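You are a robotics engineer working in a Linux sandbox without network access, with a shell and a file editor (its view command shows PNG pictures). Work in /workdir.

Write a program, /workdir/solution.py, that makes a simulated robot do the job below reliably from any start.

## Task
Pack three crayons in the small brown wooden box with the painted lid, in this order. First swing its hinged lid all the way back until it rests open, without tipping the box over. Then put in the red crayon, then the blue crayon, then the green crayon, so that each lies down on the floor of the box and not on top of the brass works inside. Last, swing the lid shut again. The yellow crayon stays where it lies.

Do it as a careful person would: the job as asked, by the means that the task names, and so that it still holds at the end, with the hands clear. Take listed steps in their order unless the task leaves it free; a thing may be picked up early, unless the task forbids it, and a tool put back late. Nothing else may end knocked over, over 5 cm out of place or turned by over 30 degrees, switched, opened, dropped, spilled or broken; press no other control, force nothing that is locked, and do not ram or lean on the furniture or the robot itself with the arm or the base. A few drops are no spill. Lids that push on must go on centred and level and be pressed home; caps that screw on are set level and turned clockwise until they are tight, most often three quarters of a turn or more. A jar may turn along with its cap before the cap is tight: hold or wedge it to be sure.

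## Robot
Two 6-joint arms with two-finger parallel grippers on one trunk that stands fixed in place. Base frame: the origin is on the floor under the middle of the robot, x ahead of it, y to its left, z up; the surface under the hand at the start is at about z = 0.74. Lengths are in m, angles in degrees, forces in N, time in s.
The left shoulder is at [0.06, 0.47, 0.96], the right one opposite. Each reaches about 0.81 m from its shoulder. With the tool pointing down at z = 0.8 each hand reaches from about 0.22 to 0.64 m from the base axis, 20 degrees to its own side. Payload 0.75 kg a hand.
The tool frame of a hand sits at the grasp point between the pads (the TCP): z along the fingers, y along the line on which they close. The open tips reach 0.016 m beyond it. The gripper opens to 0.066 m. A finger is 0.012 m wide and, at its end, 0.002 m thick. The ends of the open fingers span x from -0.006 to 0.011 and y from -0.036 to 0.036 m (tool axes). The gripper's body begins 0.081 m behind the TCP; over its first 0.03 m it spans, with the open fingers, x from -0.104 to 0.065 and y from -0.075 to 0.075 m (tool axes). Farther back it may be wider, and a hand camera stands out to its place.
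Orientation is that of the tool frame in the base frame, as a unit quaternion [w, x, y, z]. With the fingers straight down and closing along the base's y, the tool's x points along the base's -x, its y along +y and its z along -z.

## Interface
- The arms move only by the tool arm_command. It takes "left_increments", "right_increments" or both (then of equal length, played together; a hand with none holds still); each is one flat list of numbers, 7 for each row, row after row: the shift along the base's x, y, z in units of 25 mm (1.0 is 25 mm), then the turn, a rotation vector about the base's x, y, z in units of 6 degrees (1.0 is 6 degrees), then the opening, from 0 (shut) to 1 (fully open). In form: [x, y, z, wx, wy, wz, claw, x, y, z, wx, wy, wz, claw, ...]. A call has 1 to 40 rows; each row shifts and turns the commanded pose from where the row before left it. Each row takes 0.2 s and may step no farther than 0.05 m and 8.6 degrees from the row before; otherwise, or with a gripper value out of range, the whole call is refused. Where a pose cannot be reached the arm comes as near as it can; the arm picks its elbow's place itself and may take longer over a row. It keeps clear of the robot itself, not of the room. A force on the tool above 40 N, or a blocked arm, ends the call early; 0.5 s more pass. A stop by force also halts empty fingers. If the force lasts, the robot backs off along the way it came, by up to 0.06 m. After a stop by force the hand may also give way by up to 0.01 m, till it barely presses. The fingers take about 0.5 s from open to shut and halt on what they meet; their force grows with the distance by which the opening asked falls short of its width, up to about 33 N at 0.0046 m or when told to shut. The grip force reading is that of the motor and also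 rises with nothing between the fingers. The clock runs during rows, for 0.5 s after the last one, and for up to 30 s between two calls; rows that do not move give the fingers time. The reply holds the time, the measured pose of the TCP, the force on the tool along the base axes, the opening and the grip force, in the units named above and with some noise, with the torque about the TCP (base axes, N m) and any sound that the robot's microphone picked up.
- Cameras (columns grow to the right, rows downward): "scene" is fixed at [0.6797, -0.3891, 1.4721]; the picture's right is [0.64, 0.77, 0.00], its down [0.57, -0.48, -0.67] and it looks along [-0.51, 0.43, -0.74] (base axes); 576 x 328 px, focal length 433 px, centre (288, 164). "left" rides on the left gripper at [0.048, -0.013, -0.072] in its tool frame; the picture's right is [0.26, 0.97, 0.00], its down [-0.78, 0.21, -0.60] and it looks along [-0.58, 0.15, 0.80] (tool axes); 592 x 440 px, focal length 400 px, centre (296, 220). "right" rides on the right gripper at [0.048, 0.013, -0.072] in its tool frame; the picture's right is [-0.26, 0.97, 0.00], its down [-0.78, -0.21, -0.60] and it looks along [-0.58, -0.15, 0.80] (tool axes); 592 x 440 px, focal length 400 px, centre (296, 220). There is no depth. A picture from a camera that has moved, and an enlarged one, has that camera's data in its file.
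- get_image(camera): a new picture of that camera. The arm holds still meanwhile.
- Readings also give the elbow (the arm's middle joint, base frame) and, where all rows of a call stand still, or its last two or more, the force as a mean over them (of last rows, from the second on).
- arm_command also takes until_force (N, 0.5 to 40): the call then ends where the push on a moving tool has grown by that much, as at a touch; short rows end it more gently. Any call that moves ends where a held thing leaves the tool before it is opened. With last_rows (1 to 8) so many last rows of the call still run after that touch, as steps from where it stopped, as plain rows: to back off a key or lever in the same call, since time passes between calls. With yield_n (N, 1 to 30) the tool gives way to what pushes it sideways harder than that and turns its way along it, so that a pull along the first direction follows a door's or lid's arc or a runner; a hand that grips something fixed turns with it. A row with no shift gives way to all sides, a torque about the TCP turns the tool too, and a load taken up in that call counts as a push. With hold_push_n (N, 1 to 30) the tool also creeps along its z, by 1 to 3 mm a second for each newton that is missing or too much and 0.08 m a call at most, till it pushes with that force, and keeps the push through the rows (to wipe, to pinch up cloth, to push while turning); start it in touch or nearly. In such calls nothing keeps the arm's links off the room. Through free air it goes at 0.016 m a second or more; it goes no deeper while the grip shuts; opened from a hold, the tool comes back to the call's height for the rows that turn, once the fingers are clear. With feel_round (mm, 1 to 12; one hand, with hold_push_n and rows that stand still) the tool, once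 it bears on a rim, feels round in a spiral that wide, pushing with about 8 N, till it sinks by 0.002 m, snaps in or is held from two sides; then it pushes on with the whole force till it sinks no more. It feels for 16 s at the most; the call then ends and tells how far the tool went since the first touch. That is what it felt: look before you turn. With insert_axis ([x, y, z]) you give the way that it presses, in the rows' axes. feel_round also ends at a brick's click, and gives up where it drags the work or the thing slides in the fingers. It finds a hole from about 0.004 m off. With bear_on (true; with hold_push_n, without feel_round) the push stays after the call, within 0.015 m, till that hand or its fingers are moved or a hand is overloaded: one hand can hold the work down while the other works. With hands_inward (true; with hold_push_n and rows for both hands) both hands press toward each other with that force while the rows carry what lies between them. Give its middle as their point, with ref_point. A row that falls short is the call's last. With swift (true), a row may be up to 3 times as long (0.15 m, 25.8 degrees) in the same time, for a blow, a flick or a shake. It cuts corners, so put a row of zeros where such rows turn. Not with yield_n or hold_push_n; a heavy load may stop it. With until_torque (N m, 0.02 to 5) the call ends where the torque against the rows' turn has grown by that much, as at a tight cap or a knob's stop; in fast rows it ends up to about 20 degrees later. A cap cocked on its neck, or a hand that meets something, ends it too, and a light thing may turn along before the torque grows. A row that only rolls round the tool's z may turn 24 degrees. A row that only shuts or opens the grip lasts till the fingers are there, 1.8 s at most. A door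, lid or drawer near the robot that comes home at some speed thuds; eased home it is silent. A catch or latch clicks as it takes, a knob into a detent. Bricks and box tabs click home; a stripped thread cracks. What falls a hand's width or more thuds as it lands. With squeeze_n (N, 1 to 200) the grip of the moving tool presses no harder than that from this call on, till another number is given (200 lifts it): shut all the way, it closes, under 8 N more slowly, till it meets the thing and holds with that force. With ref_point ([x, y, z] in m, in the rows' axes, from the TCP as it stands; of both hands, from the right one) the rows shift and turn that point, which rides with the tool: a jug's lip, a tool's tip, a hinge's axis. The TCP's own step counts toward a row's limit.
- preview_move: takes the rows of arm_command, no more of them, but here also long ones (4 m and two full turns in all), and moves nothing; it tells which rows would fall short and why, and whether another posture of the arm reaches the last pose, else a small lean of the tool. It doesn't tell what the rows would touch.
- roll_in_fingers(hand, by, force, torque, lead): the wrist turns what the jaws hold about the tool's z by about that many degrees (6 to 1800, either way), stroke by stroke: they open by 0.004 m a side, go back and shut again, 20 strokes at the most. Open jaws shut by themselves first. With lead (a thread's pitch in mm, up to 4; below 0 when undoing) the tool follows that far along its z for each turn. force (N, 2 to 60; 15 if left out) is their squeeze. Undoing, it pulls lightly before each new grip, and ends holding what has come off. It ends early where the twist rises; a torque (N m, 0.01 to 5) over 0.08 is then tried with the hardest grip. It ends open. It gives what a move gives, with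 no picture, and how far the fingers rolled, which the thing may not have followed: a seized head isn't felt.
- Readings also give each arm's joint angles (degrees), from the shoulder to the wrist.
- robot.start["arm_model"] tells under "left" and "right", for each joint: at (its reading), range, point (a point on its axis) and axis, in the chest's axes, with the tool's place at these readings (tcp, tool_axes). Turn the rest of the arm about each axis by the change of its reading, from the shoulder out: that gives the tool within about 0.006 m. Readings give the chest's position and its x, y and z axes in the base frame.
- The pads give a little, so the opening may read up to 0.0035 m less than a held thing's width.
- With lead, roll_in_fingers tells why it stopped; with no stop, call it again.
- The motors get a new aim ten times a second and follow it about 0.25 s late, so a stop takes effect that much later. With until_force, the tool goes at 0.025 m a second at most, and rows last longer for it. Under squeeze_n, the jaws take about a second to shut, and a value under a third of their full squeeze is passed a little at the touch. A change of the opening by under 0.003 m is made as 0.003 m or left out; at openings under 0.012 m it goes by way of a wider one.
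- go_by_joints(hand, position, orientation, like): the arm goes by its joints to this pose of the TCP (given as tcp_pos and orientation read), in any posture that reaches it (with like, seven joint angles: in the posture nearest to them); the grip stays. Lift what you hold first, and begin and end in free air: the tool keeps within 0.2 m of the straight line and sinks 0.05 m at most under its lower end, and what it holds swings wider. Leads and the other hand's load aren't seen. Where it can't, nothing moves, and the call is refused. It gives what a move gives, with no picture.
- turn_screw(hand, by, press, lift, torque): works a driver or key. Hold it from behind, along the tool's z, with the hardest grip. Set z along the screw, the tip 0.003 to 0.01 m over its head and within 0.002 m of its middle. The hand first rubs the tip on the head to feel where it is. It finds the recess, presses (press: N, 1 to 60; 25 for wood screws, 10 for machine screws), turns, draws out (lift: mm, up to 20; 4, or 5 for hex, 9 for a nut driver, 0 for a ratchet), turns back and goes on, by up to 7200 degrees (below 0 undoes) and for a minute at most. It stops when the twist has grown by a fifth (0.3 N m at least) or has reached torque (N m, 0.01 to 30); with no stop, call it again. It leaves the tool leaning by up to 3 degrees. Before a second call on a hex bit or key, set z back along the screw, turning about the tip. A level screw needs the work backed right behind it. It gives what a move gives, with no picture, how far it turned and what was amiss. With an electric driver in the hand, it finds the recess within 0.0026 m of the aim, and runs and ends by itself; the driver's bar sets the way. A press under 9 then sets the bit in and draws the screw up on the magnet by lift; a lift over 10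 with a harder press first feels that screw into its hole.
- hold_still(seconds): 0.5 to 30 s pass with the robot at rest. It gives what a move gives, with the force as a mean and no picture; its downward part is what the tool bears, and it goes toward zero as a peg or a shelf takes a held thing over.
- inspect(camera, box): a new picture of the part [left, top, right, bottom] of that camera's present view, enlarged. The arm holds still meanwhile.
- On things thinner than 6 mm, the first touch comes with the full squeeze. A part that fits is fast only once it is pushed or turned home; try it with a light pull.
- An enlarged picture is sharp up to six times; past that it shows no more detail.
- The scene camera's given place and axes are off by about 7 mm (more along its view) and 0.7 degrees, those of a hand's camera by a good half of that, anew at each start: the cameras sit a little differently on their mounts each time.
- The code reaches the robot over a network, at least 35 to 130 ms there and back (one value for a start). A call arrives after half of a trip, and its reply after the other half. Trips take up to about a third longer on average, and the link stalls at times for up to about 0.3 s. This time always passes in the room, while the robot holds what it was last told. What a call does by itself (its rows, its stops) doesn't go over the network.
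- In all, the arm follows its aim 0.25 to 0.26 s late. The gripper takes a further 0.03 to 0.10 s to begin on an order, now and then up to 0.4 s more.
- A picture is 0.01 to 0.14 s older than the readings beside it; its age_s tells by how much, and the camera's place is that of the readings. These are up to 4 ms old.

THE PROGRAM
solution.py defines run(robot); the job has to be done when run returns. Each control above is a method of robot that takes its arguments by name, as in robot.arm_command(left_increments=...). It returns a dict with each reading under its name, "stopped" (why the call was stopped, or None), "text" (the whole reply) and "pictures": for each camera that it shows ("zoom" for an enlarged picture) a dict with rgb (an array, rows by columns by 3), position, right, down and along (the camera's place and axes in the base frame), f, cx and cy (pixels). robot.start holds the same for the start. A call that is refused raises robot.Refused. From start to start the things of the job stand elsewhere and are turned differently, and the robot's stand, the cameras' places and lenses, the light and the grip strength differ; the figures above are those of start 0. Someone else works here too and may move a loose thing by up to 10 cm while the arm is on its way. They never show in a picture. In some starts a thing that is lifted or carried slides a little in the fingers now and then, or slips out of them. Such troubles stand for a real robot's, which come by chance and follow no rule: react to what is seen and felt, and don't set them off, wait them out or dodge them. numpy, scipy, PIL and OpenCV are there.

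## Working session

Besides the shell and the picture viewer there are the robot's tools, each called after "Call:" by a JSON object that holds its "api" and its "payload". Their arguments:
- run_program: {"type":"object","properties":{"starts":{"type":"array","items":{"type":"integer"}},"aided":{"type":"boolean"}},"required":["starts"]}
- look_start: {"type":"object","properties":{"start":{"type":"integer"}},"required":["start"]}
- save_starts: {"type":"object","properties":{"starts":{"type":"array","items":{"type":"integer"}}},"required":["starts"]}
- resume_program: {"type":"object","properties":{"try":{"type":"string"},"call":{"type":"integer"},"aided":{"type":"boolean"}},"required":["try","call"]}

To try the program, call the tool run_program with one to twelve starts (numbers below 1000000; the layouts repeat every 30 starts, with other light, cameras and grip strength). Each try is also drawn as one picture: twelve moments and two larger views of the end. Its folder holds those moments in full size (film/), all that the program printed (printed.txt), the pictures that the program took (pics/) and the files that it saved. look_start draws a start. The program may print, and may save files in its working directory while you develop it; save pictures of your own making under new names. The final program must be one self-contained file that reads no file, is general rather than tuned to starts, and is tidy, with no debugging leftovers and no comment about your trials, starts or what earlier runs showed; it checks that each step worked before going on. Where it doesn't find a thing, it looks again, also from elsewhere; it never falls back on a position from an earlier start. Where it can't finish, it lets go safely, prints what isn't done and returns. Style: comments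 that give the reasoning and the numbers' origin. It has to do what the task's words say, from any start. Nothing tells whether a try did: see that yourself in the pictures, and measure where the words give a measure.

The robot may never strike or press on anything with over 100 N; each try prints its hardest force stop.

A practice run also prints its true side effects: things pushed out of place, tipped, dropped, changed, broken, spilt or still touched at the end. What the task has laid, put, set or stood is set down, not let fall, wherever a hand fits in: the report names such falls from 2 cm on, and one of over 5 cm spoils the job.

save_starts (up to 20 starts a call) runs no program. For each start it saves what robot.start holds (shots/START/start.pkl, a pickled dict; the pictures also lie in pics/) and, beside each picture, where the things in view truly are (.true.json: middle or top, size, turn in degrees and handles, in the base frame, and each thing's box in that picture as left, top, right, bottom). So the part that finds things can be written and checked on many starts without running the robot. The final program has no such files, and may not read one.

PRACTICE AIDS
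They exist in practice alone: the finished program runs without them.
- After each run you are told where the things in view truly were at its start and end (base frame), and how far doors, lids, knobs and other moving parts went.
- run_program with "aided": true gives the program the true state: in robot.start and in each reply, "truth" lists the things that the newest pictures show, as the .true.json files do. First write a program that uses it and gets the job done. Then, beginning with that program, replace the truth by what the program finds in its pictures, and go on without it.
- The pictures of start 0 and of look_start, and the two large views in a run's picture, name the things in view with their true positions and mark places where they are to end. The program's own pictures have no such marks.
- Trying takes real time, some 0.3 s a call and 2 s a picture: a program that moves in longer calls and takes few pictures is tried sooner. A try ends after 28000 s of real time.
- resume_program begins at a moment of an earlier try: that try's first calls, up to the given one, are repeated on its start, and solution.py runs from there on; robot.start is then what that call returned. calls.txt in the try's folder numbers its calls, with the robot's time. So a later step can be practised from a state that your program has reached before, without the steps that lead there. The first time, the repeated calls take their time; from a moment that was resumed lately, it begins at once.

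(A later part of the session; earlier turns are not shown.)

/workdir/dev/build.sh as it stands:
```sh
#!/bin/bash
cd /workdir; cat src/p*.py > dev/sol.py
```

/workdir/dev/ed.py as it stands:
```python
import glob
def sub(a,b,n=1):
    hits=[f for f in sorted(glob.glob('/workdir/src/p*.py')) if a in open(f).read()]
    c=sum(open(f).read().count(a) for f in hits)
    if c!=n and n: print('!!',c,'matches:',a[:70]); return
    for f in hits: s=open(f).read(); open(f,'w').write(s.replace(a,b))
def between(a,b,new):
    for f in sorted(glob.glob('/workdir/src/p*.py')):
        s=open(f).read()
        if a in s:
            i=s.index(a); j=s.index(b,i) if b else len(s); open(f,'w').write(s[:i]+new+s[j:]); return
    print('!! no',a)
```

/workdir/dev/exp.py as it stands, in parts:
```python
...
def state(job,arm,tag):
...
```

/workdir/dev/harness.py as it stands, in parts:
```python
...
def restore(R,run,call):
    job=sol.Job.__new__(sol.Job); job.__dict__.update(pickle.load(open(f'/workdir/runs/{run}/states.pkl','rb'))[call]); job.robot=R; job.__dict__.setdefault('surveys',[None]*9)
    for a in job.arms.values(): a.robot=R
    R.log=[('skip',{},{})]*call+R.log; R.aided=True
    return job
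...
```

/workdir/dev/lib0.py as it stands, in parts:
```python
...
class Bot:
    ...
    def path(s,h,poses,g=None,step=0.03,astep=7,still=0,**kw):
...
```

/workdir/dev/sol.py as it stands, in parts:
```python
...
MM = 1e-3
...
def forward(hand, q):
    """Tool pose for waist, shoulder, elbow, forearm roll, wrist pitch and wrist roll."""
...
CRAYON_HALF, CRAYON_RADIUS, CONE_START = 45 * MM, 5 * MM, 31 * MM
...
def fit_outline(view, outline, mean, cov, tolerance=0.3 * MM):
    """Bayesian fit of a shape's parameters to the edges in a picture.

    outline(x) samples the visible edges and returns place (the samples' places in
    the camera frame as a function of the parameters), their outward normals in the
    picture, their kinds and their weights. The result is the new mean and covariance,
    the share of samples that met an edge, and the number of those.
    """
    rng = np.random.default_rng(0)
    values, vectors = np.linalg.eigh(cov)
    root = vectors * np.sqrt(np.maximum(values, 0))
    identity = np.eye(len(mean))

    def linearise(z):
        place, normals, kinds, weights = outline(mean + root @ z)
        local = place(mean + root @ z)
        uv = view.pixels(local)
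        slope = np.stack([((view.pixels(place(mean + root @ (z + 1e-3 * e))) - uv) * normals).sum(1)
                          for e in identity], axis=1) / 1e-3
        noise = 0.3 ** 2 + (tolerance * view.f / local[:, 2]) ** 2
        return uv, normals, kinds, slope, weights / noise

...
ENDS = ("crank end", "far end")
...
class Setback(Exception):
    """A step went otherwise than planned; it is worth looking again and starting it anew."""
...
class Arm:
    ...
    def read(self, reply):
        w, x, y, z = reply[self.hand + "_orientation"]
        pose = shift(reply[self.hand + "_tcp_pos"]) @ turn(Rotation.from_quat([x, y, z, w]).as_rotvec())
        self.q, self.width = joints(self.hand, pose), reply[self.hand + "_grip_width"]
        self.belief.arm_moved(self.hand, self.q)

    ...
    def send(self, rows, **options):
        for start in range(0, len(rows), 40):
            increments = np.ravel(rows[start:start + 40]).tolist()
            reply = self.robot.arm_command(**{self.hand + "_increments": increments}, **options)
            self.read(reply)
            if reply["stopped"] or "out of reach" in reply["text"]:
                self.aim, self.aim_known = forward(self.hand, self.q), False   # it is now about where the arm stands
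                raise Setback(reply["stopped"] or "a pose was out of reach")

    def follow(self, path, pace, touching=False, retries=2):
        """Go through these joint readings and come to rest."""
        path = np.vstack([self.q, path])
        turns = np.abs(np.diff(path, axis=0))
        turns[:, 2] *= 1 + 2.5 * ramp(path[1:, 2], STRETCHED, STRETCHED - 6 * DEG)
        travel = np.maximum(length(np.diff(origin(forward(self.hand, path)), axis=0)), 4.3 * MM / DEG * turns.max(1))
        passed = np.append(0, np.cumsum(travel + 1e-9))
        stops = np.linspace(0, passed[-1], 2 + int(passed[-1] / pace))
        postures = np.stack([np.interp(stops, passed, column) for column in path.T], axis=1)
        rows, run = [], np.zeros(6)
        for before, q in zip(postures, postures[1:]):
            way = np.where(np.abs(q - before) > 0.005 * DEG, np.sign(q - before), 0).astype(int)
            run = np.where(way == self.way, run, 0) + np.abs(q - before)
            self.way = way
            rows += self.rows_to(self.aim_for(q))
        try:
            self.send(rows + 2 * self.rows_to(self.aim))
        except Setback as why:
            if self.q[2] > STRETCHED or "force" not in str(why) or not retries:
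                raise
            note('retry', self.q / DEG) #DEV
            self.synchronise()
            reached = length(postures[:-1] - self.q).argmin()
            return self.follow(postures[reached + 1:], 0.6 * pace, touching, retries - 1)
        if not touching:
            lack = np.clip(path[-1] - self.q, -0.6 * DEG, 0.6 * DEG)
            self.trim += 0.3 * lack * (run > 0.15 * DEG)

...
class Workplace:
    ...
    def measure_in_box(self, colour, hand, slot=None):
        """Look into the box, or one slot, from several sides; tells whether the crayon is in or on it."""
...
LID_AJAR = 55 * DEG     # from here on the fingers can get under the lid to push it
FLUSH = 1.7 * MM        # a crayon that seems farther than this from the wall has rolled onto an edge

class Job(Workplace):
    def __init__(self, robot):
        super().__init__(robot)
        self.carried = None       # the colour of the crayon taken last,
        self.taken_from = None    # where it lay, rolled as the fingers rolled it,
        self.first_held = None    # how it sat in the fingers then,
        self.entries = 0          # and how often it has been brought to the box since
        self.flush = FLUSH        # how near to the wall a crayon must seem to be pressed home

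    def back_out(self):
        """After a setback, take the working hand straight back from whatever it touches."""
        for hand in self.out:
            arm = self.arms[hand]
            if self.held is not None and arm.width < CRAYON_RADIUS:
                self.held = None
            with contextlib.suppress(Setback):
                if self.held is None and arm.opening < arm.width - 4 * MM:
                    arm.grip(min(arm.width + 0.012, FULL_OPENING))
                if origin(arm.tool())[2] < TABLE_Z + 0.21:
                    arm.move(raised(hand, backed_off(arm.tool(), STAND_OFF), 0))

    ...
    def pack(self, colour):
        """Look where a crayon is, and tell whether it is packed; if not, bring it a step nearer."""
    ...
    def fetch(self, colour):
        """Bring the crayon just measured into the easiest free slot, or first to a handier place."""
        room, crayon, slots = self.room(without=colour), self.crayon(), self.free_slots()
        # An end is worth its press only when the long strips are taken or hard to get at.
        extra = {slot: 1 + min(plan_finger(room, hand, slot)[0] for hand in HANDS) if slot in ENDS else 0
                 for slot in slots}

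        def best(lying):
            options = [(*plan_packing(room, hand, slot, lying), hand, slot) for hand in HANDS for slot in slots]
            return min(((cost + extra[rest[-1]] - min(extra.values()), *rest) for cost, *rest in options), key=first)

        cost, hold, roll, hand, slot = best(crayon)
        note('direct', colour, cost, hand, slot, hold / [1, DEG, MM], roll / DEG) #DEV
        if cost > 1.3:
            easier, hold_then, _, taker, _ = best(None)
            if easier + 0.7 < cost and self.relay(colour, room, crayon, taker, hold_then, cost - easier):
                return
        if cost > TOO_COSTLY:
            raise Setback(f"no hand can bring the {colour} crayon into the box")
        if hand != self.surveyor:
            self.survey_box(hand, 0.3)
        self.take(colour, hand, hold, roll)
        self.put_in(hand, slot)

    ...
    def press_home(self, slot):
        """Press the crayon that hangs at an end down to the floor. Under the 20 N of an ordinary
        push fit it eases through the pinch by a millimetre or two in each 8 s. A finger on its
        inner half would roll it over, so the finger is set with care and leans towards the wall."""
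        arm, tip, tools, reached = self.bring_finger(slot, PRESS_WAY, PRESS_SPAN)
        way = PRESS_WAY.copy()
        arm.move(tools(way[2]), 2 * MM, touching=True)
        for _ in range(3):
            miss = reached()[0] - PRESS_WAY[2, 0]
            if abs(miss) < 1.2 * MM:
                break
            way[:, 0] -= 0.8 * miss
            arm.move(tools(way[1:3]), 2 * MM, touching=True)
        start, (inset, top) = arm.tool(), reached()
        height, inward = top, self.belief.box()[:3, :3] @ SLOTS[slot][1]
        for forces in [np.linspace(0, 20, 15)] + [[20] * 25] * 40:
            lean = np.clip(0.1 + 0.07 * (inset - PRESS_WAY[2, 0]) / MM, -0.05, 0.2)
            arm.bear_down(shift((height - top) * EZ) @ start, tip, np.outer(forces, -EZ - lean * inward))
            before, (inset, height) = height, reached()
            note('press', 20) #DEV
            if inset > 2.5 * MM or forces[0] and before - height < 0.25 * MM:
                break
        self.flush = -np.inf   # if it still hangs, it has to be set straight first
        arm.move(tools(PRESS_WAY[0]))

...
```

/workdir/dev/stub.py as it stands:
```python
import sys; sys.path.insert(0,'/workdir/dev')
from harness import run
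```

```bash
cd /workdir; cat dev/exp.py; grep -n "snap" runs/041_start4942/notes.txt | tail -22 | tr '\n' ' '; grep -n "snap" runs/041_start4340/notes.txt | tail -22 | tr '\n' ' '
```

```text
import harness, sol
from sol import *
SKIP=True
def state(job,arm,tag):
    R=job.robot; R.get_image(camera=arm.hand); T1=R.truth; 
    if sum(t['name']=='music box' for t in T1)==0: R.get_image(camera='scene')
    B,tilt=harness.tbox(R.truth); b=[t for t in R.truth if t['name']=='music box'][0]
    o=f"box {b['centre']} {b['yaw']} {tilt} |"
    for t in R.truth:
        if t['name']=='wax crayon' and length(origin(B)-t['centre'])<.15:
            if not(SKIP and abs(carry(inverse(B),t["centre"])[1])>.035): o+=f" {harness.fmt((carry(inverse(B),t['centre'])/MM).round(1))} yaw {(t['yaw']+90-b['yaw']+180)%360-180:.0f} tilt {t['tilt']} z {harness.fmt((np.array(t['foot_top_z'])-.74)/MM)} |"
    if job.held is not None: o+=' believed tip '+harness.fmt((carry(inverse(job.belief.box())@arm.tool()@job.held,CRAYON_HALF*EX)/MM).round(1))
    sol.print(tag,*o.split('|'))
def at(job,x,y,z,head,slope,roll=0):
    return job.belief.box()@gripping(shift(np.array([x,y,z])*MM)@turn(EZ,head*DEG)@turn(EY,slope*DEG)@shift(-CRAYON_HALF*EX),job.held,roll*DEG)
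def probe1(job):
    h='left'; arm=job.arms[h]; H=180
    job.approach_box(h,inverse(job.belief.box())@at(job,-20,-3,90,H,35))
    job.track_box(job.check_hold(h),.3)
    arm.move(at(job,-20,-3,50,H,35)); arm.settle(at(job,-20,-3,50,H,35)); job.track_box(job.check_hold(h),.3)
    state(job,arm,'hover')
    arm.move(at(job,-20,-3,23,H,35),CREEPING,True); state(job,arm,'teeth')
    arm.move(at(job,-20,-3,50,H,42)); arm.move(at(job,-30,-38,50,H,42)); arm.settle(at(job,-30,-40,45,H,42)); job.track_box(job.check_hold(h),.5); arm.settle(at(job,-30,-40,45,H,42))
    state(job,arm,'hover front')
    arm.move(at(job,-30,-40.5,23,H,42),CREEPING,True); state(job,arm,'front')
    job.let_go(arm,RELEASE_OPENING); arm.move(backed_off(arm.tool(),.04)); state(job,arm,'dropped')
def go_in(job,h,x,y,H,slope,roll):
    arm=job.arms[h]; r=roll*np.sign(np.cos(H*DEG))
    job.approach_box(h,inverse(job.belief.box())@at(job,x,y-8,95,H,slope,r))
    job.track_box(job.check_hold(h),.3)
    arm.move(at(job,x,y-3,58,H,slope,r)); arm.settle(at(job,x,y-1,55,H,slope,r)); job.track_box(job.check_hold(h),.3)
    arm.move(at(job,x,y,38,H,slope,r),CREEPING); return arm,r
def probe2(job):
    arm,r=go_in(job,'right',22,36,-3,26,56)
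    state(job,arm,'low')
    arm.move(at(job,22,36,25,-3,26,r),2*MM,True); state(job,arm,'in')
    job.let_go(arm,RELEASE_OPENING); arm.move(backed_off(arm.tool(),.05)); state(job,arm,'dropped')
    job.locate_crayon('blue'); job.survey_box('left',2); job.take('blue','left',np.array([1,3*DEG,-.031]),0); harness.snap(job,'blue')
    probe3(job)
def probe3(job):
    arm,r=go_in(job,'left',-21,40,180,26,50)
    state(job,arm,'low')
    arm.move(at(job,-21,41,30,179,26,r),2*MM,True); state(job,arm,'on A')
    arm.move(at(job,-21,34.5,29,179,26,r),2*MM,True); state(job,arm,'wedged')
    arm.move(at(job,-21,41,27,180,26,-35),2*MM,True); state(job,arm,'at wall')
    job.let_go(arm,RELEASE_OPENING); arm.move(backed_off(arm.tool(),.05)); state(job,arm,'dropped')
def tip(job,x,y,z,lx,ly,tw):
    return job.belief.box()@shift(np.array([x,y,z])*MM)@leaning(np.array([lx,ly,tw])*DEG)@shift(-PAD_MIDDLE*EX-PAD_END*EZ)
def probe4(job):
    h='left'; arm=job.arms[h]; L=(0,-27,TW)
    job.approach_box(h,inverse(job.belief.box())@tip(job,55,-8,90,*L),0)
    arm.move(tip(job,64,-8,55,*L)); arm.settle(tip(job,66,-8,52,*L)); state(job,arm,'hover')
    for z in (42,38,35,32,29,26):
        arm.move(tip(job,66,-8,z,*L),2*MM,True); F=job.robot.log[-1][2]['left_contact_force']
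        state(job,arm,f'z {z} F {F} tip {(carry(inverse(job.belief.box())@arm.tool(),PAD_MIDDLE*EX+PAD_END*EZ)/MM).round()}')
    arm.move(tip(job,55,-8,90,*L)); state(job,arm,'after')
TW=-90
def vx(job,x,y,z,head,slope,roll):
    T=turn(EZ,head*DEG)@turn(EY,slope*DEG); P=carry(T@turn(EX,roll*DEG),corners(CRAYON))
    return job.belief.box()@gripping(shift(np.array([x,y,z])*MM-P[P[:,2].argmin()])@T,job.held,roll*DEG)
def probe5(job):
    h='left'; arm=job.arms[h]; O=(179,30,-35); wall,bar=38.8,34.5
    job.approach_box(h,inverse(job.belief.box())@vx(job,-40,28,92,*O))
    job.track_box(job.check_hold(h),.3)
    arm.move(vx(job,-52,35,55,*O)); arm.settle(vx(job,-54,36,50,*O)); job.track_box(job.check_hold(h),.3); state(job,arm,'hover')
    x=-56
    for ax in (14,10,10):
        arm.move([vx(job,x,wall+2,36,*O),vx(job,x,wall+2,25,*O)],CREEPING,True); state(job,arm,'on'); x+=ax
        arm.move([vx(job,x,bar-2,25,*O)],2*MM,True); state(job,arm,'raked'); arm.move(vx(job,x,bar,38,*O),CREEPING,True)
    x+=16
    arm.move([vx(job,x,wall+2,36,*O),vx(job,x,wall+2,25,*O),vx(job,x,bar-2,25,*O)],2*MM,True); state(job,arm,'wedged'); arm.move(vx(job,x,bar,40,*O),CREEPING,True); state(job,arm,'up'); harness.snap(job,'up')
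def probe6(job):
    h='left'; arm=job.arms[h]; O=(179,45,-45); wall,bar=39.9,35.9
    job.approach_box(h,inverse(job.belief.box())@vx(job,-40,28,85,*O))
    job.track_box(job.check_hold(h),.3)
    arm.move(vx(job,-56,35,55,*O)); arm.settle(vx(job,-60,36,45,*O)); job.track_box(job.check_hold(h),.3); state(job,arm,'hover')
    z=22; arm.move(vx(job,-62,wall,z,*O),CREEPING,True); state(job,arm,'down')
    x=-54
    for ax in (6,6,6,6,6,6):
        arm.move([vx(job,x-4,wall+2,z,*O),vx(job,x,wall+1.5,z,*O),vx(job,x+ax,bar-2,z,*O)],2*MM,True); x+=ax
        state(job,arm,'raked'); arm.move(vx(job,x-4,bar,z,*O),2*MM,True)
    arm.move(vx(job,x,bar,40,*O),CREEPING,True)
    x+=18
    arm.move([vx(job,x,wall+2,38,*O),vx(job,x,wall+2,25,*O),vx(job,x,bar-2,25,*O)],2*MM,True); state(job,arm,'wedged'); arm.move(vx(job,x,bar,40,*O),CREEPING,True); state(job,arm,'up'); harness.snap(job,'up')
def eye(job,h,e,t,z=4,opening=None):
    B=job.belief.box(); e=carry(B,np.array(e)*MM); t=carry(B,np.array(t)*MM); M=job.belief.mount(h); lens=job.lenses[h]
    a=unit(t-e); r=unit(np.cross(a,EX)); C=shift(e); C[:3,:3]=np.stack([r,np.cross(a,r),a],1)
    def T(p): return C@turn(EZ,p[:,0])@turn(EX,p[:,1])@turn(EY,p[:,2])@inverse(M)
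    c,p=plan(lambda p:job.room().risk(h,T(p),FULL_OPENING,wary=.008),[-4,-.35,-.1],[4,-.1,.1])
    sol.print('eye',h,round(c,2))
    if c>3: return
    job.travel(h,T(p[None])[0],opening); v=job.picture(h); job.track_box(v,.3); u=v.project(t); s=v.size/z/2; u=np.clip(u,s,v.size-s)
    job.robot.inspect(camera=h,box=np.rint([*u-s,*u+s]).astype(int).tolist())
def probe7(job):
    h='left'; arm=job.arms[h]
    job.approach_box(h,inverse(job.belief.box())@at(job,0,25,95,90,40))
    job.track_box(job.check_hold(h),.3)
    arm.move(at(job,0,38,60,90,35)); arm.move(at(job,0,41,40,90,35),CREEPING,True); state(job,arm,'on barrel')
    arm.move(at(job,0,41,37,90,35),CREEPING,True); state(job,arm,'on barrel')
    arm.move(at(job,0,30,95,90,40))
    job.lay_down(job.taken_from)
    eye(job,'left',(-130,-20,190),(-50,-15,28))
    eye(job,'right',(135,-20,190),(50,-15,28))
    eye(job,'left',(-20,-78,200),(-30,-34,28))
    eye(job,'left',(-10,0,260),(0,18,38),2.5)
def force(job,h): return [e[2][h+'_contact_force'] for e in job.robot.log if h+'_contact_force' in e[2]][-1]
def probe8(job):
    h='left'; arm=job.arms[h]; best=[]
    for tw in (-180,-90,0,90):
        for lx in (20,25,30):
            for ly in (-12,-20,-28):
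                best.append((job.room(without='blue').risk(h,np.array([tip(job,67,35,z,lx,ly,tw) for z in (36,50,65,90)]),0).max(),lx,ly,tw))
    c,*L=min(best); sol.print(c,L)
    job.approach_box(h,inverse(job.belief.box())@tip(job,62,30,95,*L),0)
    arm.move(tip(job,66,35,72,*L)); arm.settle(tip(job,66.5,35,70,*L)); state(job,arm,'hover')
    for z in (58,48,40,32,24,16,8,0,-8):
        try: arm.move(tip(job,66.5,35,z,*L),2*MM,True)
        except Setback as e: sol.print(e); break
        state(job,arm,f'z {z} F {force(job,h)} tip {(carry(inverse(job.belief.box())@arm.tool(),PAD_MIDDLE*EX+PAD_END*EZ)/MM).round()}')
        if carry(inverse(job.belief.box())@arm.tool(),PAD_MIDDLE*EX+PAD_END*EZ)[2]<.036: break
    arm.move(tip(job,60,30,95,*L)); state(job,arm,'after')
import re
K=np.array([1000,220,1000,70,1000,35.])
def mforce(job,h):
    for e in job.robot.log[::-1]:
        m=re.search(h+r'_mean force: (\[.*\])',e[2].get('text',''))
        if m: return m.group(1)
def bear(arm,tools,F,n=6):
    rows=[]; F0=getattr(arm,'F',0); arm.F=F; tools=np.reshape(tools,(-1,4,4))
    for i,f in enumerate(np.linspace(F0,F,max(n,len(tools))+1)[1:]):
        q=arm.belief.readings(arm.hand,tools[min(i,len(tools)-1)]); arm.way[:]=[0,1,0,0,0,0]
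        rows+=arm.rows_to(arm.aim_for(q+tcp_slope(arm.hand,q)@(-f*EZ)/K))
    arm.send(rows+3*arm.rows_to(arm.aim))
def probe9(job):
    h='left'; arm=job.arms[h]; best=[]; X,Y=65,12
    for tw in range(-180,180,30):
        for lx in (0,10,15,20,25,30):
            for ly in (0,-6,-12,-20,-28):
                best.append((job.room(without='blue').risk(h,np.array([tip(job,X,Y,z,lx,ly,tw) for z in (38,50,65,90)]),0).max()+(lx*lx+ly*ly)/3000,lx,ly,tw))
    c,*L=min(best); sol.print(c,L)
    def now(): return carry(inverse(job.belief.box())@arm.tool(),PAD_MIDDLE*EX+PAD_END*EZ)/MM
    job.approach_box(h,inverse(job.belief.box())@tip(job,60,Y,95,*L),0)
    arm.move(tip(job,X,Y,65,*L)); arm.settle(tip(job,X,Y,62,*L)); state(job,arm,'hover')
    arm.move(tip(job,X,Y,54,*L),2*MM,True)
    try:
        for F in (5,10,15,20,24,27,30,33):
            bear(arm,tip(job,X,Y,now()[2],*L),F)
            state(job,arm,f'F {F} {mforce(job,h)} tip {now().round(1)}')
            if F>=20:
                bear(arm,[tip(job,X,Y+d,now()[2],*L) for d in (2,3,0,-3,-3,0,3,3,0,-3,-3,0)],F)
                state(job,arm,f'  W {mforce(job,h)} tip {now().round(1)}')
            if now()[2]<36: break
    except Setback as e: sol.print(e)
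    arm.move(tip(job,58,Y,95,*L)); state(job,arm,'after')
108:107 snap pack 123:121 snap put_in 133:135 snap pack 138:140 snap pack 154:154 snap put_in 160:160 snap pack 170:174 snap pack 185:192 snap pack 195:208 snap pack 213:225 snap pack 223:241 snap pack 241:259 snap pack 251:274 snap pack 267:292 snap pack 277:307 snap pack 295:325 snap pack 305:341 snap pack 323:358 snap pack 333:374 snap pack 349:391 snap pack 359:407 snap pack 377:424 snap pack 135:122 snap pack 153:139 snap put_in 166:156 snap pack 171:161 snap pack 188:181 snap pack 200:191 snap put_in 208:197 snap pack 237:221 snap pack 249:235 snap pack 273:254 snap pack 285:270 snap pack 303:286 snap pack 315:300 snap pack 349:326 snap pack 362:340 snap pack 394:365 snap pack 406:381 snap pack 442:406 snap pack 454:420 snap pack 477:441 snap pack 489:454 snap pack 515:474 snap pack 
```

```bash
cd /workdir/dev; cat > t_crash.py <<'EOF'
from ut import *
import harness
L=pickle.load(open('/workdir/runs/041_start3738/log.pkl','rb'))
class Play:
    class Refused(Exception): pass
    log=[]
    i=279
    def __getattr__(s,n):
        def call(**k):
            s.i+=1; assert L[s.i][0]==n,(s.i,n); return L[s.i][2]
        return call
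sol.note=lambda *a,**k:None
P=Play(); job=harness.restore(P,'041_start3738',279)
try: job.pack('green')
except Exception as e:
    print(P.i,repr(e)); c=job.belief.cov; print(np.isfinite(c).all(),np.abs(c[c!=0]).min())
    print(np.linalg.cholesky(c+1e-14*np.eye(len(c))).max())
EOF
python t_crash.py
```

```text
292 LinAlgError('Eigenvalues did not converge')
True 2.2483267582208702e-19
0.10471975511970753
```

```bash
cd /workdir/dev; cat > e1.py <<'EOF'
from ed import *
sub('''    values, vectors = np.linalg.eigh(cov)
    root = vectors * np.sqrt(np.maximum(values, 0))
    identity = np.eye(len(mean))
''','''    identity = np.eye(len(mean))
    root = np.linalg.cholesky(cov + 1e-13 * identity)
''')
sub('''            except Setback as why:
                print("Setback:", why)''','''            except (Setback, self.robot.Refused, np.linalg.LinAlgError) as why:
                print("Setback:", why)''')
sub('''            reply = self.robot.arm_command(**{self.hand + "_increments": increments}, **options)
            self.read(reply)
            if reply["stopped"] or "out of reach" in reply["text"]:
                self.aim, self.aim_known = forward(self.hand, self.q), False   # it is now about where the arm stands
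                raise Setback(reply["stopped"] or "a pose was out of reach")
''','''            try:
                reply = self.robot.arm_command(**{self.hand + "_increments": increments}, **options)
                self.read(reply)
                trouble = reply["stopped"] or "out of reach" in reply["text"] and "a pose was out of reach"
            except self.robot.Refused as why:
                trouble = f"a move was refused: {why}"
            if trouble:
                self.aim, self.aim_known = forward(self.hand, self.q), False   # it is now about where the arm stands
                raise Setback(trouble)
''')
sub('''        for forces in [np.linspace(0, 20, 15)] + [[20] * 25] * 40:''','''        for forces in [np.linspace(0, PRESS_FORCE, 15)] + [[PRESS_FORCE] * 25] * 40:''')
sub('''FLUSH = 1.7 * MM ''','''PRESS_FORCE = 20        # N, as for an ordinary push fit
FLUSH = 1.7 * MM ''')
EOF
python e1.py; ./build.sh; cat > ../solution.py <<'EOF'
import sys; sys.path.insert(0,'/workdir/dev')
import harness,sol; from exp import *
def body(job):
    job.measure_in_box('green',*job.expected)
    arm=job.arms[job.expected[0]]
    for F in (24,30):
        sol.PRESS_FORCE=F
        try: job.press_home('far end')
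        except Setback as e: sol.print(e); job.back_out()
        state(job,arm,f'F {F}')
def run(robot): harness.run(robot,('041_start4942',274),body)
EOF
```

```text
(no output)
```

Call:
{"api": "resume_program", "payload": {"try": "041_start4942", "call": 274, "aided": true}}

```text
start 4942: the program ran to its end; ended at 792 s after 37 calls; force stops 1, the hardest at 40 N; side effects: none; picture: runs/042_start4942/film.png
truly, at the start (base frame, m): music box lid middle [0.428, 0.103, 0.816], turned to -0.0 degrees (shut 0.0, open 100.0); wax crayon middle [0.333, -0.116, 0.745], turned -38.0 degrees; music box middle [0.429, 0.103, 0.775], turned -102.0 degrees; wax crayon middle [0.301, 0.149, 0.745], turned 22.0 degrees; wax crayon middle [0.341, -0.033, 0.745], turned -68.0 degrees; sewing run button middle [0.505, -0.21, 0.93], slid to -0.0 (shut 0.0, open 0.003); music box crank middle [0.426, 0.005, 0.769], turned to -0.0 degrees (shut 0.0, open 360.0); presser foot middle [0.571, -0.164, 0.858], slid to 0.0003 (shut 0.0, open 0.016); wax crayon middle [0.33, 0.32, 0.745], turned 90.0 degrees; wool ball middle [0.483, 0.324, 0.764], turned 91.0 degrees; wool ball middle [0.482, 0.418, 0.767], turned 90.0 degrees; sewing machine middle [0.552, -0.315, 0.876], turned -90.0 degrees; winder cone middle [0.63, 0.4, 0.825], turned to 0.0 degrees (shut 0.0, open 360.0); wool winder crank middle [0.578, 0.455, 0.795], turned to 0.0 degrees (shut 0.0, open 360.0); wool winder middle [0.63, 0.345, 0.765], turned -90.0 degrees; bobbin winder middle [0.56, -0.44, 1.014], slid to 0.0 (shut 0.0, open 0.02)
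truly, at the end (base frame, m): music box lid middle [0.512, 0.091, 0.867], turned to 99.6 degrees (shut 0.0, open 100.0); wax crayon middle [0.402, 0.116, 0.765], turned 167.0 degrees; music box middle [0.443, 0.107, 0.775], turned -103.0 degrees; wax crayon middle [0.485, 0.105, 0.765], turned 166.0 degrees; wax crayon middle [0.457, 0.173, 0.781], turned -8.0 degrees; music box barrel middle [0.461, 0.103, 0.778], turned to -0.1 degrees (shut 0.0, open 360.0); wool ball middle [0.483, 0.324, 0.764], turned 91.0 degrees; stitch dial middle [0.485, -0.465, 0.9], turned to 0.0 degrees (shut 0.0, open 180.0); bobbin winder middle [0.56, -0.44, 1.014], slid to 0.0 (shut 0.0, open 0.02); sewing hand wheel middle [0.56, -0.534, 0.945], turned to 0.0 degrees (shut 0.0, open 360.0); wool ball middle [0.73, 0.049, 0.767], turned 90.0 degrees; sewing run button middle [0.505, -0.21, 0.93], slid to -0.0 (shut 0.0, open 0.003); sewing machine middle [0.552, -0.315, 0.876], turned -90.0 degrees; sewing machine switch middle [0.456, -0.465, 0.77], turned to -10.0 degrees (shut -10.0, open 10.0); presser foot middle [0.571, -0.164, 0.858], slid to 0.0003 (shut 0.0, open 0.016); cotton reel middle [0.39, -0.6, 0.762], turned 90.0 degrees
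truly, parts that move: music box lid turns from 0 (shut) to 100 (open) degrees: -0 at the start, -0 to 100 on the way, 99.6 at the end; sewing run button slides from 0 (shut) to 3 (open) mm: -0 at the start, -0 to -0 on the way, -0 at the end; music box crank turns from 0 (shut) to 360 (open) degrees: -0 at the start, -0.3 to -0 on the way, -0.3 at the end; presser foot slides from 0 (shut) to 16 (open) mm: 0.3 at the start, 0.3 to 0.3 on the way, 0.3 at the end; winder cone turns from 0 (shut) to 360 (open) degrees: 0 at the start, 0 to 0 on the way, 0 at the end; wool winder crank turns from 0 (shut) to 360 (open) degrees: 0 at the start, 0 to 0 on the way, 0 at the end; bobbin winder slides from 0 (shut) to 20 (open) mm: 0 at the start, 0 to 0 on the way, 0 at the end; stitch dial turns from 0 (shut) to 180 (open) degrees: 0 at the start, 0 to 0 on the way, 0 at the end
F 24 box [0.441, 0.108, 0.775] -102.0 0   [-66.5 0.2 41] yaw -176 tilt 89 z [20 62]  
stopped in row 4 (left hand): the force on the tool passed its limit at 40 N (the readings are from after the 
F 30 box [0.443, 0.107, 0.775] -103.0 0   [-67.5 -1.2 41] yaw -175 tilt 88 z [20 61]  
calls 312 cpu 5
```

```bash
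cd /workdir/dev; cat > e1.py <<'EOF'
from ed import *
sub('''        # An end is worth its press only when the long strips are taken or hard to get at.
        extra = {''','''        # One crayon has to go to an end. That is done first, while nothing lies in the way, but
        # not with one that has tumbled: a quarter turn makes it half a millimetre too wide.
        if set(ENDS) <= set(slots) and colour not in self.tumbled:
            slots = ENDS
        # Otherwise an end is worth its press only when the long strips are taken or hard to get at.
        extra = {''')
sub('''        self.flush = FLUSH        # how near''','''        self.tumbled = set()      # the colours of crayons that have slipped out of the fingers
        self.flush = FLUSH        # how near''')
sub('''            if self.held is not None and arm.width < CRAYON_RADIUS:
                self.held = None
''','''            if self.held is not None and arm.width < CRAYON_RADIUS:
                self.held = None
                self.tumbled.add(self.carried)
''')
EOF
python e1.py; ./build.sh; cp stub.py ../solution.py; python -c "print([30*(250+7*i)+l for i,l in enumerate([27,28,29,0,1,2,3,4,5,20,15,23])])"
```

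```text
[7527, 7738, 7949, 8130, 8341, 8552, 8763, 8974, 9185, 9410, 9615, 9833]
```

Call:
{"api": "run_program", "payload": {"starts": [7527,7738,7949,8130,8341,8552,8763,8974,9185,9410,9615,9833], "aided": true}}

```text
start 7527: the program ran to its end; ended at 589 s after 208 calls; force stops 0; side effects: none; picture: runs/043_start7527/film.png
truly, at the start (base frame, m): music box lid middle [0.489, -0.062, 0.816], turned to -0.0 degrees (shut 0.0, open 100.0); wax crayon middle [0.321, -0.215, 0.745], turned -121.0 degrees; music box middle [0.489, -0.061, 0.775], turned 13.0 degrees; wax crayon middle [0.387, 0.189, 0.745], turned 123.0 degrees; wax crayon middle [0.316, 0.091, 0.745], turned -23.0 degrees; sewing run button middle [0.555, -0.26, 0.93], slid to -0.0 (shut 0.0, open 0.003); presser foot middle [0.621, -0.214, 0.858], slid to 0.0003 (shut 0.0, open 0.016); wax crayon middle [0.38, 0.27, 0.745], turned 90.0 degrees; music box crank middle [0.578, -0.021, 0.769], turned to -0.0 degrees (shut 0.0, open 360.0); sewing machine middle [0.602, -0.365, 0.876], turned -90.0 degrees; wool ball middle [0.533, 0.274, 0.764], turned 91.0 degrees
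truly, at the end (base frame, m): music box lid middle [0.489, -0.06, 0.816], turned to -0.0 degrees (shut 0.0, open 100.0); wax crayon middle [0.423, -0.074, 0.765], turned -168.0 degrees; music box middle [0.488, -0.058, 0.775], turned 12.0 degrees; wax crayon middle [0.491, -0.1, 0.765], turned 102.0 degrees; wax crayon middle [0.48, -0.018, 0.765], turned 101.0 degrees; stitch dial middle [0.535, -0.515, 0.9], turned to 0.0 degrees (shut 0.0, open 180.0); sewing hand wheel middle [0.61, -0.584, 0.945], turned to 0.0 degrees (shut 0.0, open 360.0); wax crayon middle [0.38, 0.27, 0.745], turned 90.0 degrees; sewing machine middle [0.602, -0.365, 0.876], turned -90.0 degrees; sewing machine switch middle [0.506, -0.515, 0.77], turned to -10.0 degrees (shut -10.0, open 10.0); cotton reel middle [0.44, -0.65, 0.762], turned 90.0 degrees; cotton reel middle [0.49, -0.65, 0.762], turned 90.0 degrees; presser foot middle [0.621, -0.214, 0.858], slid to 0.0003 (shut 0.0, open 0.016)
truly, parts that move: music box lid turns from 0 (shut) to 100 (open) degrees: -0 at the start, -0 to 100 on the way, -0 at the end; sewing run button slides from 0 (shut) to 3 (open) mm: -0 at the start, -0 to -0 on the way, -0 at the end; presser foot slides from 0 (shut) to 16 (open) mm: 0.3 at the start, 0.3 to 0.3 on the way, 0.3 at the end; music box crank turns from 0 (shut) to 360 (open) degrees: -0 at the start, -0 to -0 on the way, -0 at the end; stitch dial turns from 0 (shut) to 180 (open) degrees: 0 at the start, 0 to 0 on the way, 0 at the end; wool winder crank turns from 0 (shut) to 360 (open) degrees: 0 at the start, 0 to 0 on the way, 0 at the end; sewing hand wheel turns from 0 (shut) to 360 (open) degrees: 0 at the start, 0 to 0 on the way, 0 at the end; sewing machine switch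 turns from -10 (shut) to 10 (open) degrees: -10 at the start, -10 to -10 on the way, -10 at the end
calls 209 cpu 131

start 7738: the program ran to its end; ended at 607 s after 202 calls; force stops 0; side effects: none; picture: runs/043_start7738/film.png
truly, at the start (base frame, m): music box lid middle [0.438, 0.036, 0.816], turned to -0.0 degrees (shut 0.0, open 100.0); wax crayon middle [0.342, -0.285, 0.745], turned 13.0 degrees; music box middle [0.437, 0.035, 0.775], turned 133.0 degrees; wax crayon middle [0.306, 0.182, 0.745], turned -56.0 degrees; wax crayon middle [0.264, -0.011, 0.745], turned 5.0 degrees; music box crank middle [0.358, 0.093, 0.769], turned to -0.0 degrees (shut 0.0, open 360.0); sewing run button middle [0.505, -0.26, 0.93], slid to -0.0 (shut 0.0, open 0.003); wax crayon middle [0.33, 0.27, 0.745], turned 90.0 degrees; wool ball middle [0.483, 0.274, 0.764], turned 91.0 degrees; presser foot middle [0.571, -0.214, 0.858], slid to 0.0003 (shut 0.0, open 0.016); wool ball middle [0.482, 0.368, 0.767], turned 90.0 degrees; winder cone middle [0.63, 0.35, 0.825], turned to 0.0 degrees (shut 0.0, open 360.0); wool winder crank middle [0.578, 0.405, 0.795], turned to 0.0 degrees (shut 0.0, open 360.0); wool winder middle [0.63, 0.295, 0.765], turned -90.0 degrees
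truly, at the end (base frame, m): music box lid middle [0.439, 0.037, 0.816], turned to -0.0 degrees (shut 0.0, open 100.0); wax crayon middle [0.393, 0.085, 0.765], turned -46.0 degrees; music box middle [0.438, 0.036, 0.775], turned 134.0 degrees; wax crayon middle [0.407, 0.01, 0.765], turned 45.0 degrees; wax crayon middle [0.474, 0.058, 0.765], turned 44.0 degrees; bobbin winder middle [0.56, -0.49, 1.014], slid to 0.0 (shut 0.0, open 0.02); stitch dial middle [0.485, -0.515, 0.9], turned to 0.0 degrees (shut 0.0, open 180.0); sewing hand wheel middle [0.56, -0.584, 0.945], turned to 0.0 degrees (shut 0.0, open 360.0); sewing machine middle [0.552, -0.365, 0.876], turned -90.0 degrees; sewing machine switch middle [0.456, -0.515, 0.77], turned to -10.0 degrees (shut -10.0, open 10.0); wool ball middle [0.482, 0.368, 0.767], turned 90.0 degrees; cotton patch middle [0.37, 0.55, 0.74], its own corners [[0.27, 0.65, 0.74], [0.27, 0.45, 0.74], [0.47, 0.45, 0.74], [0.47, 0.65, 0.74]], 100% lying open; wax crayon middle [0.33, 0.27, 0.745], turned 90.0 degrees; wool ball middle [0.483, 0.274, 0.764], turned 91.0 degrees; wool winder crank middle [0.578, 0.405, 0.795], turned to 0.0 degrees (shut 0.0, open 360.0); cotton reel middle [0.39, -0.65, 0.762], turned 90.0 degrees
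truly, parts that move: music box lid turns from 0 (shut) to 100 (open) degrees: -0 at the start, -0 to 100 on the way, -0 at the end; music box crank turns from 0 (shut) to 360 (open) degrees: -0 at the start, -0 to -0 on the way, -0 at the end; sewing run button slides from 0 (shut) to 3 (open) mm: -0 at the start, -0 to -0 on the way, -0 at the end; presser foot slides from 0 (shut) to 16 (open) mm: 0.3 at the start, 0.3 to 0.3 on the way, 0.3 at the end; winder cone turns from 0 (shut) to 360 (open) degrees: 0 at the start, 0 to 0 on the way, 0 at the end; wool winder crank turns from 0 (shut) to 360 (open) degrees: 0 at the start, 0 to 0 on the way, 0 at the end; bobbin winder slides from 0 (shut) to 20 (open) mm: 0 at the start, 0 to 0 on the way, 0 at the end; stitch dial turns from 0 (shut) to 180 (open) degrees: 0 at the start, 0 to 0 on the way, 0 at the end
calls 203 cpu 128

start 7949: the program ran to its end; ended at 495 s after 176 calls; force stops 0; side effects: none; picture: runs/043_start7949/film.png
truly, at the start (base frame, m): music box lid middle [0.368, -0.058, 0.816], turned to -0.0 degrees (shut 0.0, open 100.0); wax crayon middle [0.295, -0.26, 0.745], turned -106.0 degrees; music box middle [0.369, -0.058, 0.775], turned -76.0 degrees; wax crayon middle [0.267, 0.115, 0.745], turned 13.0 degrees; wax crayon middle [0.223, -0.142, 0.745], turned 45.0 degrees; sewing run button middle [0.455, -0.31, 0.93], slid to -0.0 (shut 0.0, open 0.003); music box crank middle [0.41, -0.147, 0.769], turned to -0.0 degrees (shut 0.0, open 360.0); wool ball middle [0.433, 0.224, 0.764], turned 91.0 degrees; presser foot middle [0.521, -0.264, 0.858], slid to 0.0003 (shut 0.0, open 0.016); wax crayon middle [0.28, 0.22, 0.745], turned 90.0 degrees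; sewing machine middle [0.502, -0.415, 0.876], turned -90.0 degrees; wool ball middle [0.432, 0.318, 0.767], turned 90.0 degrees; winder cone middle [0.58, 0.3, 0.825], turned to 0.0 degrees (shut 0.0, open 360.0); wool winder middle [0.58, 0.245, 0.765], turned -90.0 degrees; wool winder crank middle [0.528, 0.355, 0.795], turned to 0.0 degrees (shut 0.0, open 360.0); wool ball middle [0.68, -0.051, 0.767], turned 90.0 degrees
truly, at the end (base frame, m): music box lid middle [0.368, -0.057, 0.816], turned to -0.0 degrees (shut 0.0, open 100.0); music box middle [0.369, -0.056, 0.775], turned -76.0 degrees; wax crayon middle [0.409, -0.045, 0.765], turned 14.0 degrees; wax crayon middle [0.33, -0.068, 0.765], turned -166.0 degrees; bobbin winder middle [0.51, -0.54, 1.014], slid to 0.0 (shut 0.0, open 0.02); stitch dial middle [0.435, -0.565, 0.9], turned to 0.0 degrees (shut 0.0, open 180.0); sewing machine middle [0.502, -0.415, 0.876], turned -90.0 degrees; presser foot middle [0.521, -0.264, 0.858], slid to 0.0003 (shut 0.0, open 0.016); cotton patch middle [0.32, 0.5, 0.74], its own corners [[0.22, 0.6, 0.74], [0.22, 0.4, 0.74], [0.42, 0.4, 0.74], [0.42, 0.6, 0.74]], 100% lying open; sewing machine switch middle [0.406, -0.565, 0.77], turned to -10.0 degrees (shut -10.0, open 10.0); wool ball middle [0.432, 0.318, 0.767], turned 90.0 degrees; wool winder crank middle [0.528, 0.355, 0.795], turned to 0.0 degrees (shut 0.0, open 360.0); wax crayon middle [0.28, 0.22, 0.745], turned 90.0 degrees; wool ball middle [0.433, 0.224, 0.764], turned 91.0 degrees; winder cone middle [0.58, 0.3, 0.825], turned to 0.0 degrees (shut 0.0, open 360.0); lantern crank middle [0.51, 0.55, 0.769], turned to -0.0 degrees (shut 0.0, open 360.0)
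truly, parts that move: music box lid turns from 0 (shut) to 100 (open) degrees: -0 at the start, -0 to 100 on the way, -0 at the end; sewing run button slides from 0 (shut) to 3 (open) mm: -0 at the start, -0 to -0 on the way, -0 at the end; music box crank turns from 0 (shut) to 360 (open) degrees: -0 at the start, -0 to -0 on the way, -0 at the end; presser foot slides from 0 (shut) to 16 (open) mm: 0.3 at the start, 0.3 to 0.3 on the way, 0.3 at the end; winder cone turns from 0 (shut) to 360 (open) degrees: 0 at the start, 0 to 0 on the way, 0 at the end; wool winder crank turns from 0 (shut) to 360 (open) degrees: 0 at the start, 0 to 0 on the way, 0 at the end; sewing machine switch turns from -10 (shut) to 10 (open) degrees: -10 at the start, -10 to -10 on the way, -10 at the end; lantern crank turns from 0 (shut) to 360 (open) degrees: -0 at the start, -0 to -0 on the way, -0 at the end
calls 177 cpu 108

start 8130: the program ran to its end; ended at 497 s after 181 calls; force stops 0; side effects: none; picture: runs/043_start8130/film.png
truly, at the start (base frame, m): music box lid middle [0.454, 0.03, 0.816], turned to -0.0 degrees (shut 0.0, open 100.0); wax crayon middle [0.328, -0.197, 0.745], turned 22.0 degrees; music box middle [0.455, 0.031, 0.775], turned -37.0 degrees; wax crayon middle [0.321, 0.222, 0.745], turned 128.0 degrees; wax crayon middle [0.278, 0.091, 0.745], turned -180.0 degrees; sewing run button middle [0.505, -0.21, 0.93], slid to -0.0 (shut 0.0, open 0.003); presser foot middle [0.571, -0.164, 0.858], slid to 0.0003 (shut 0.0, open 0.016); wax crayon middle [0.33, 0.32, 0.745], turned 90.0 degrees; wool ball middle [0.483, 0.324, 0.764], turned 91.0 degrees; music box crank middle [0.542, -0.013, 0.769], turned to -0.0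 degrees (shut 0.0, open 360.0); sewing machine middle [0.552, -0.315, 0.876], turned -90.0 degrees; wool ball middle [0.482, 0.418, 0.767], turned 90.0 degrees; winder cone middle [0.63, 0.4, 0.825], turned to 0.0 degrees (shut 0.0, open 360.0); stitch dial middle [0.485, -0.465, 0.9], turned to 0.0 degrees (shut 0.0, open 180.0); wool winder crank middle [0.578, 0.455, 0.795], turned to 0.0 degrees (shut 0.0, open 360.0); wool winder middle [0.63, 0.345, 0.765], turned -90.0 degrees
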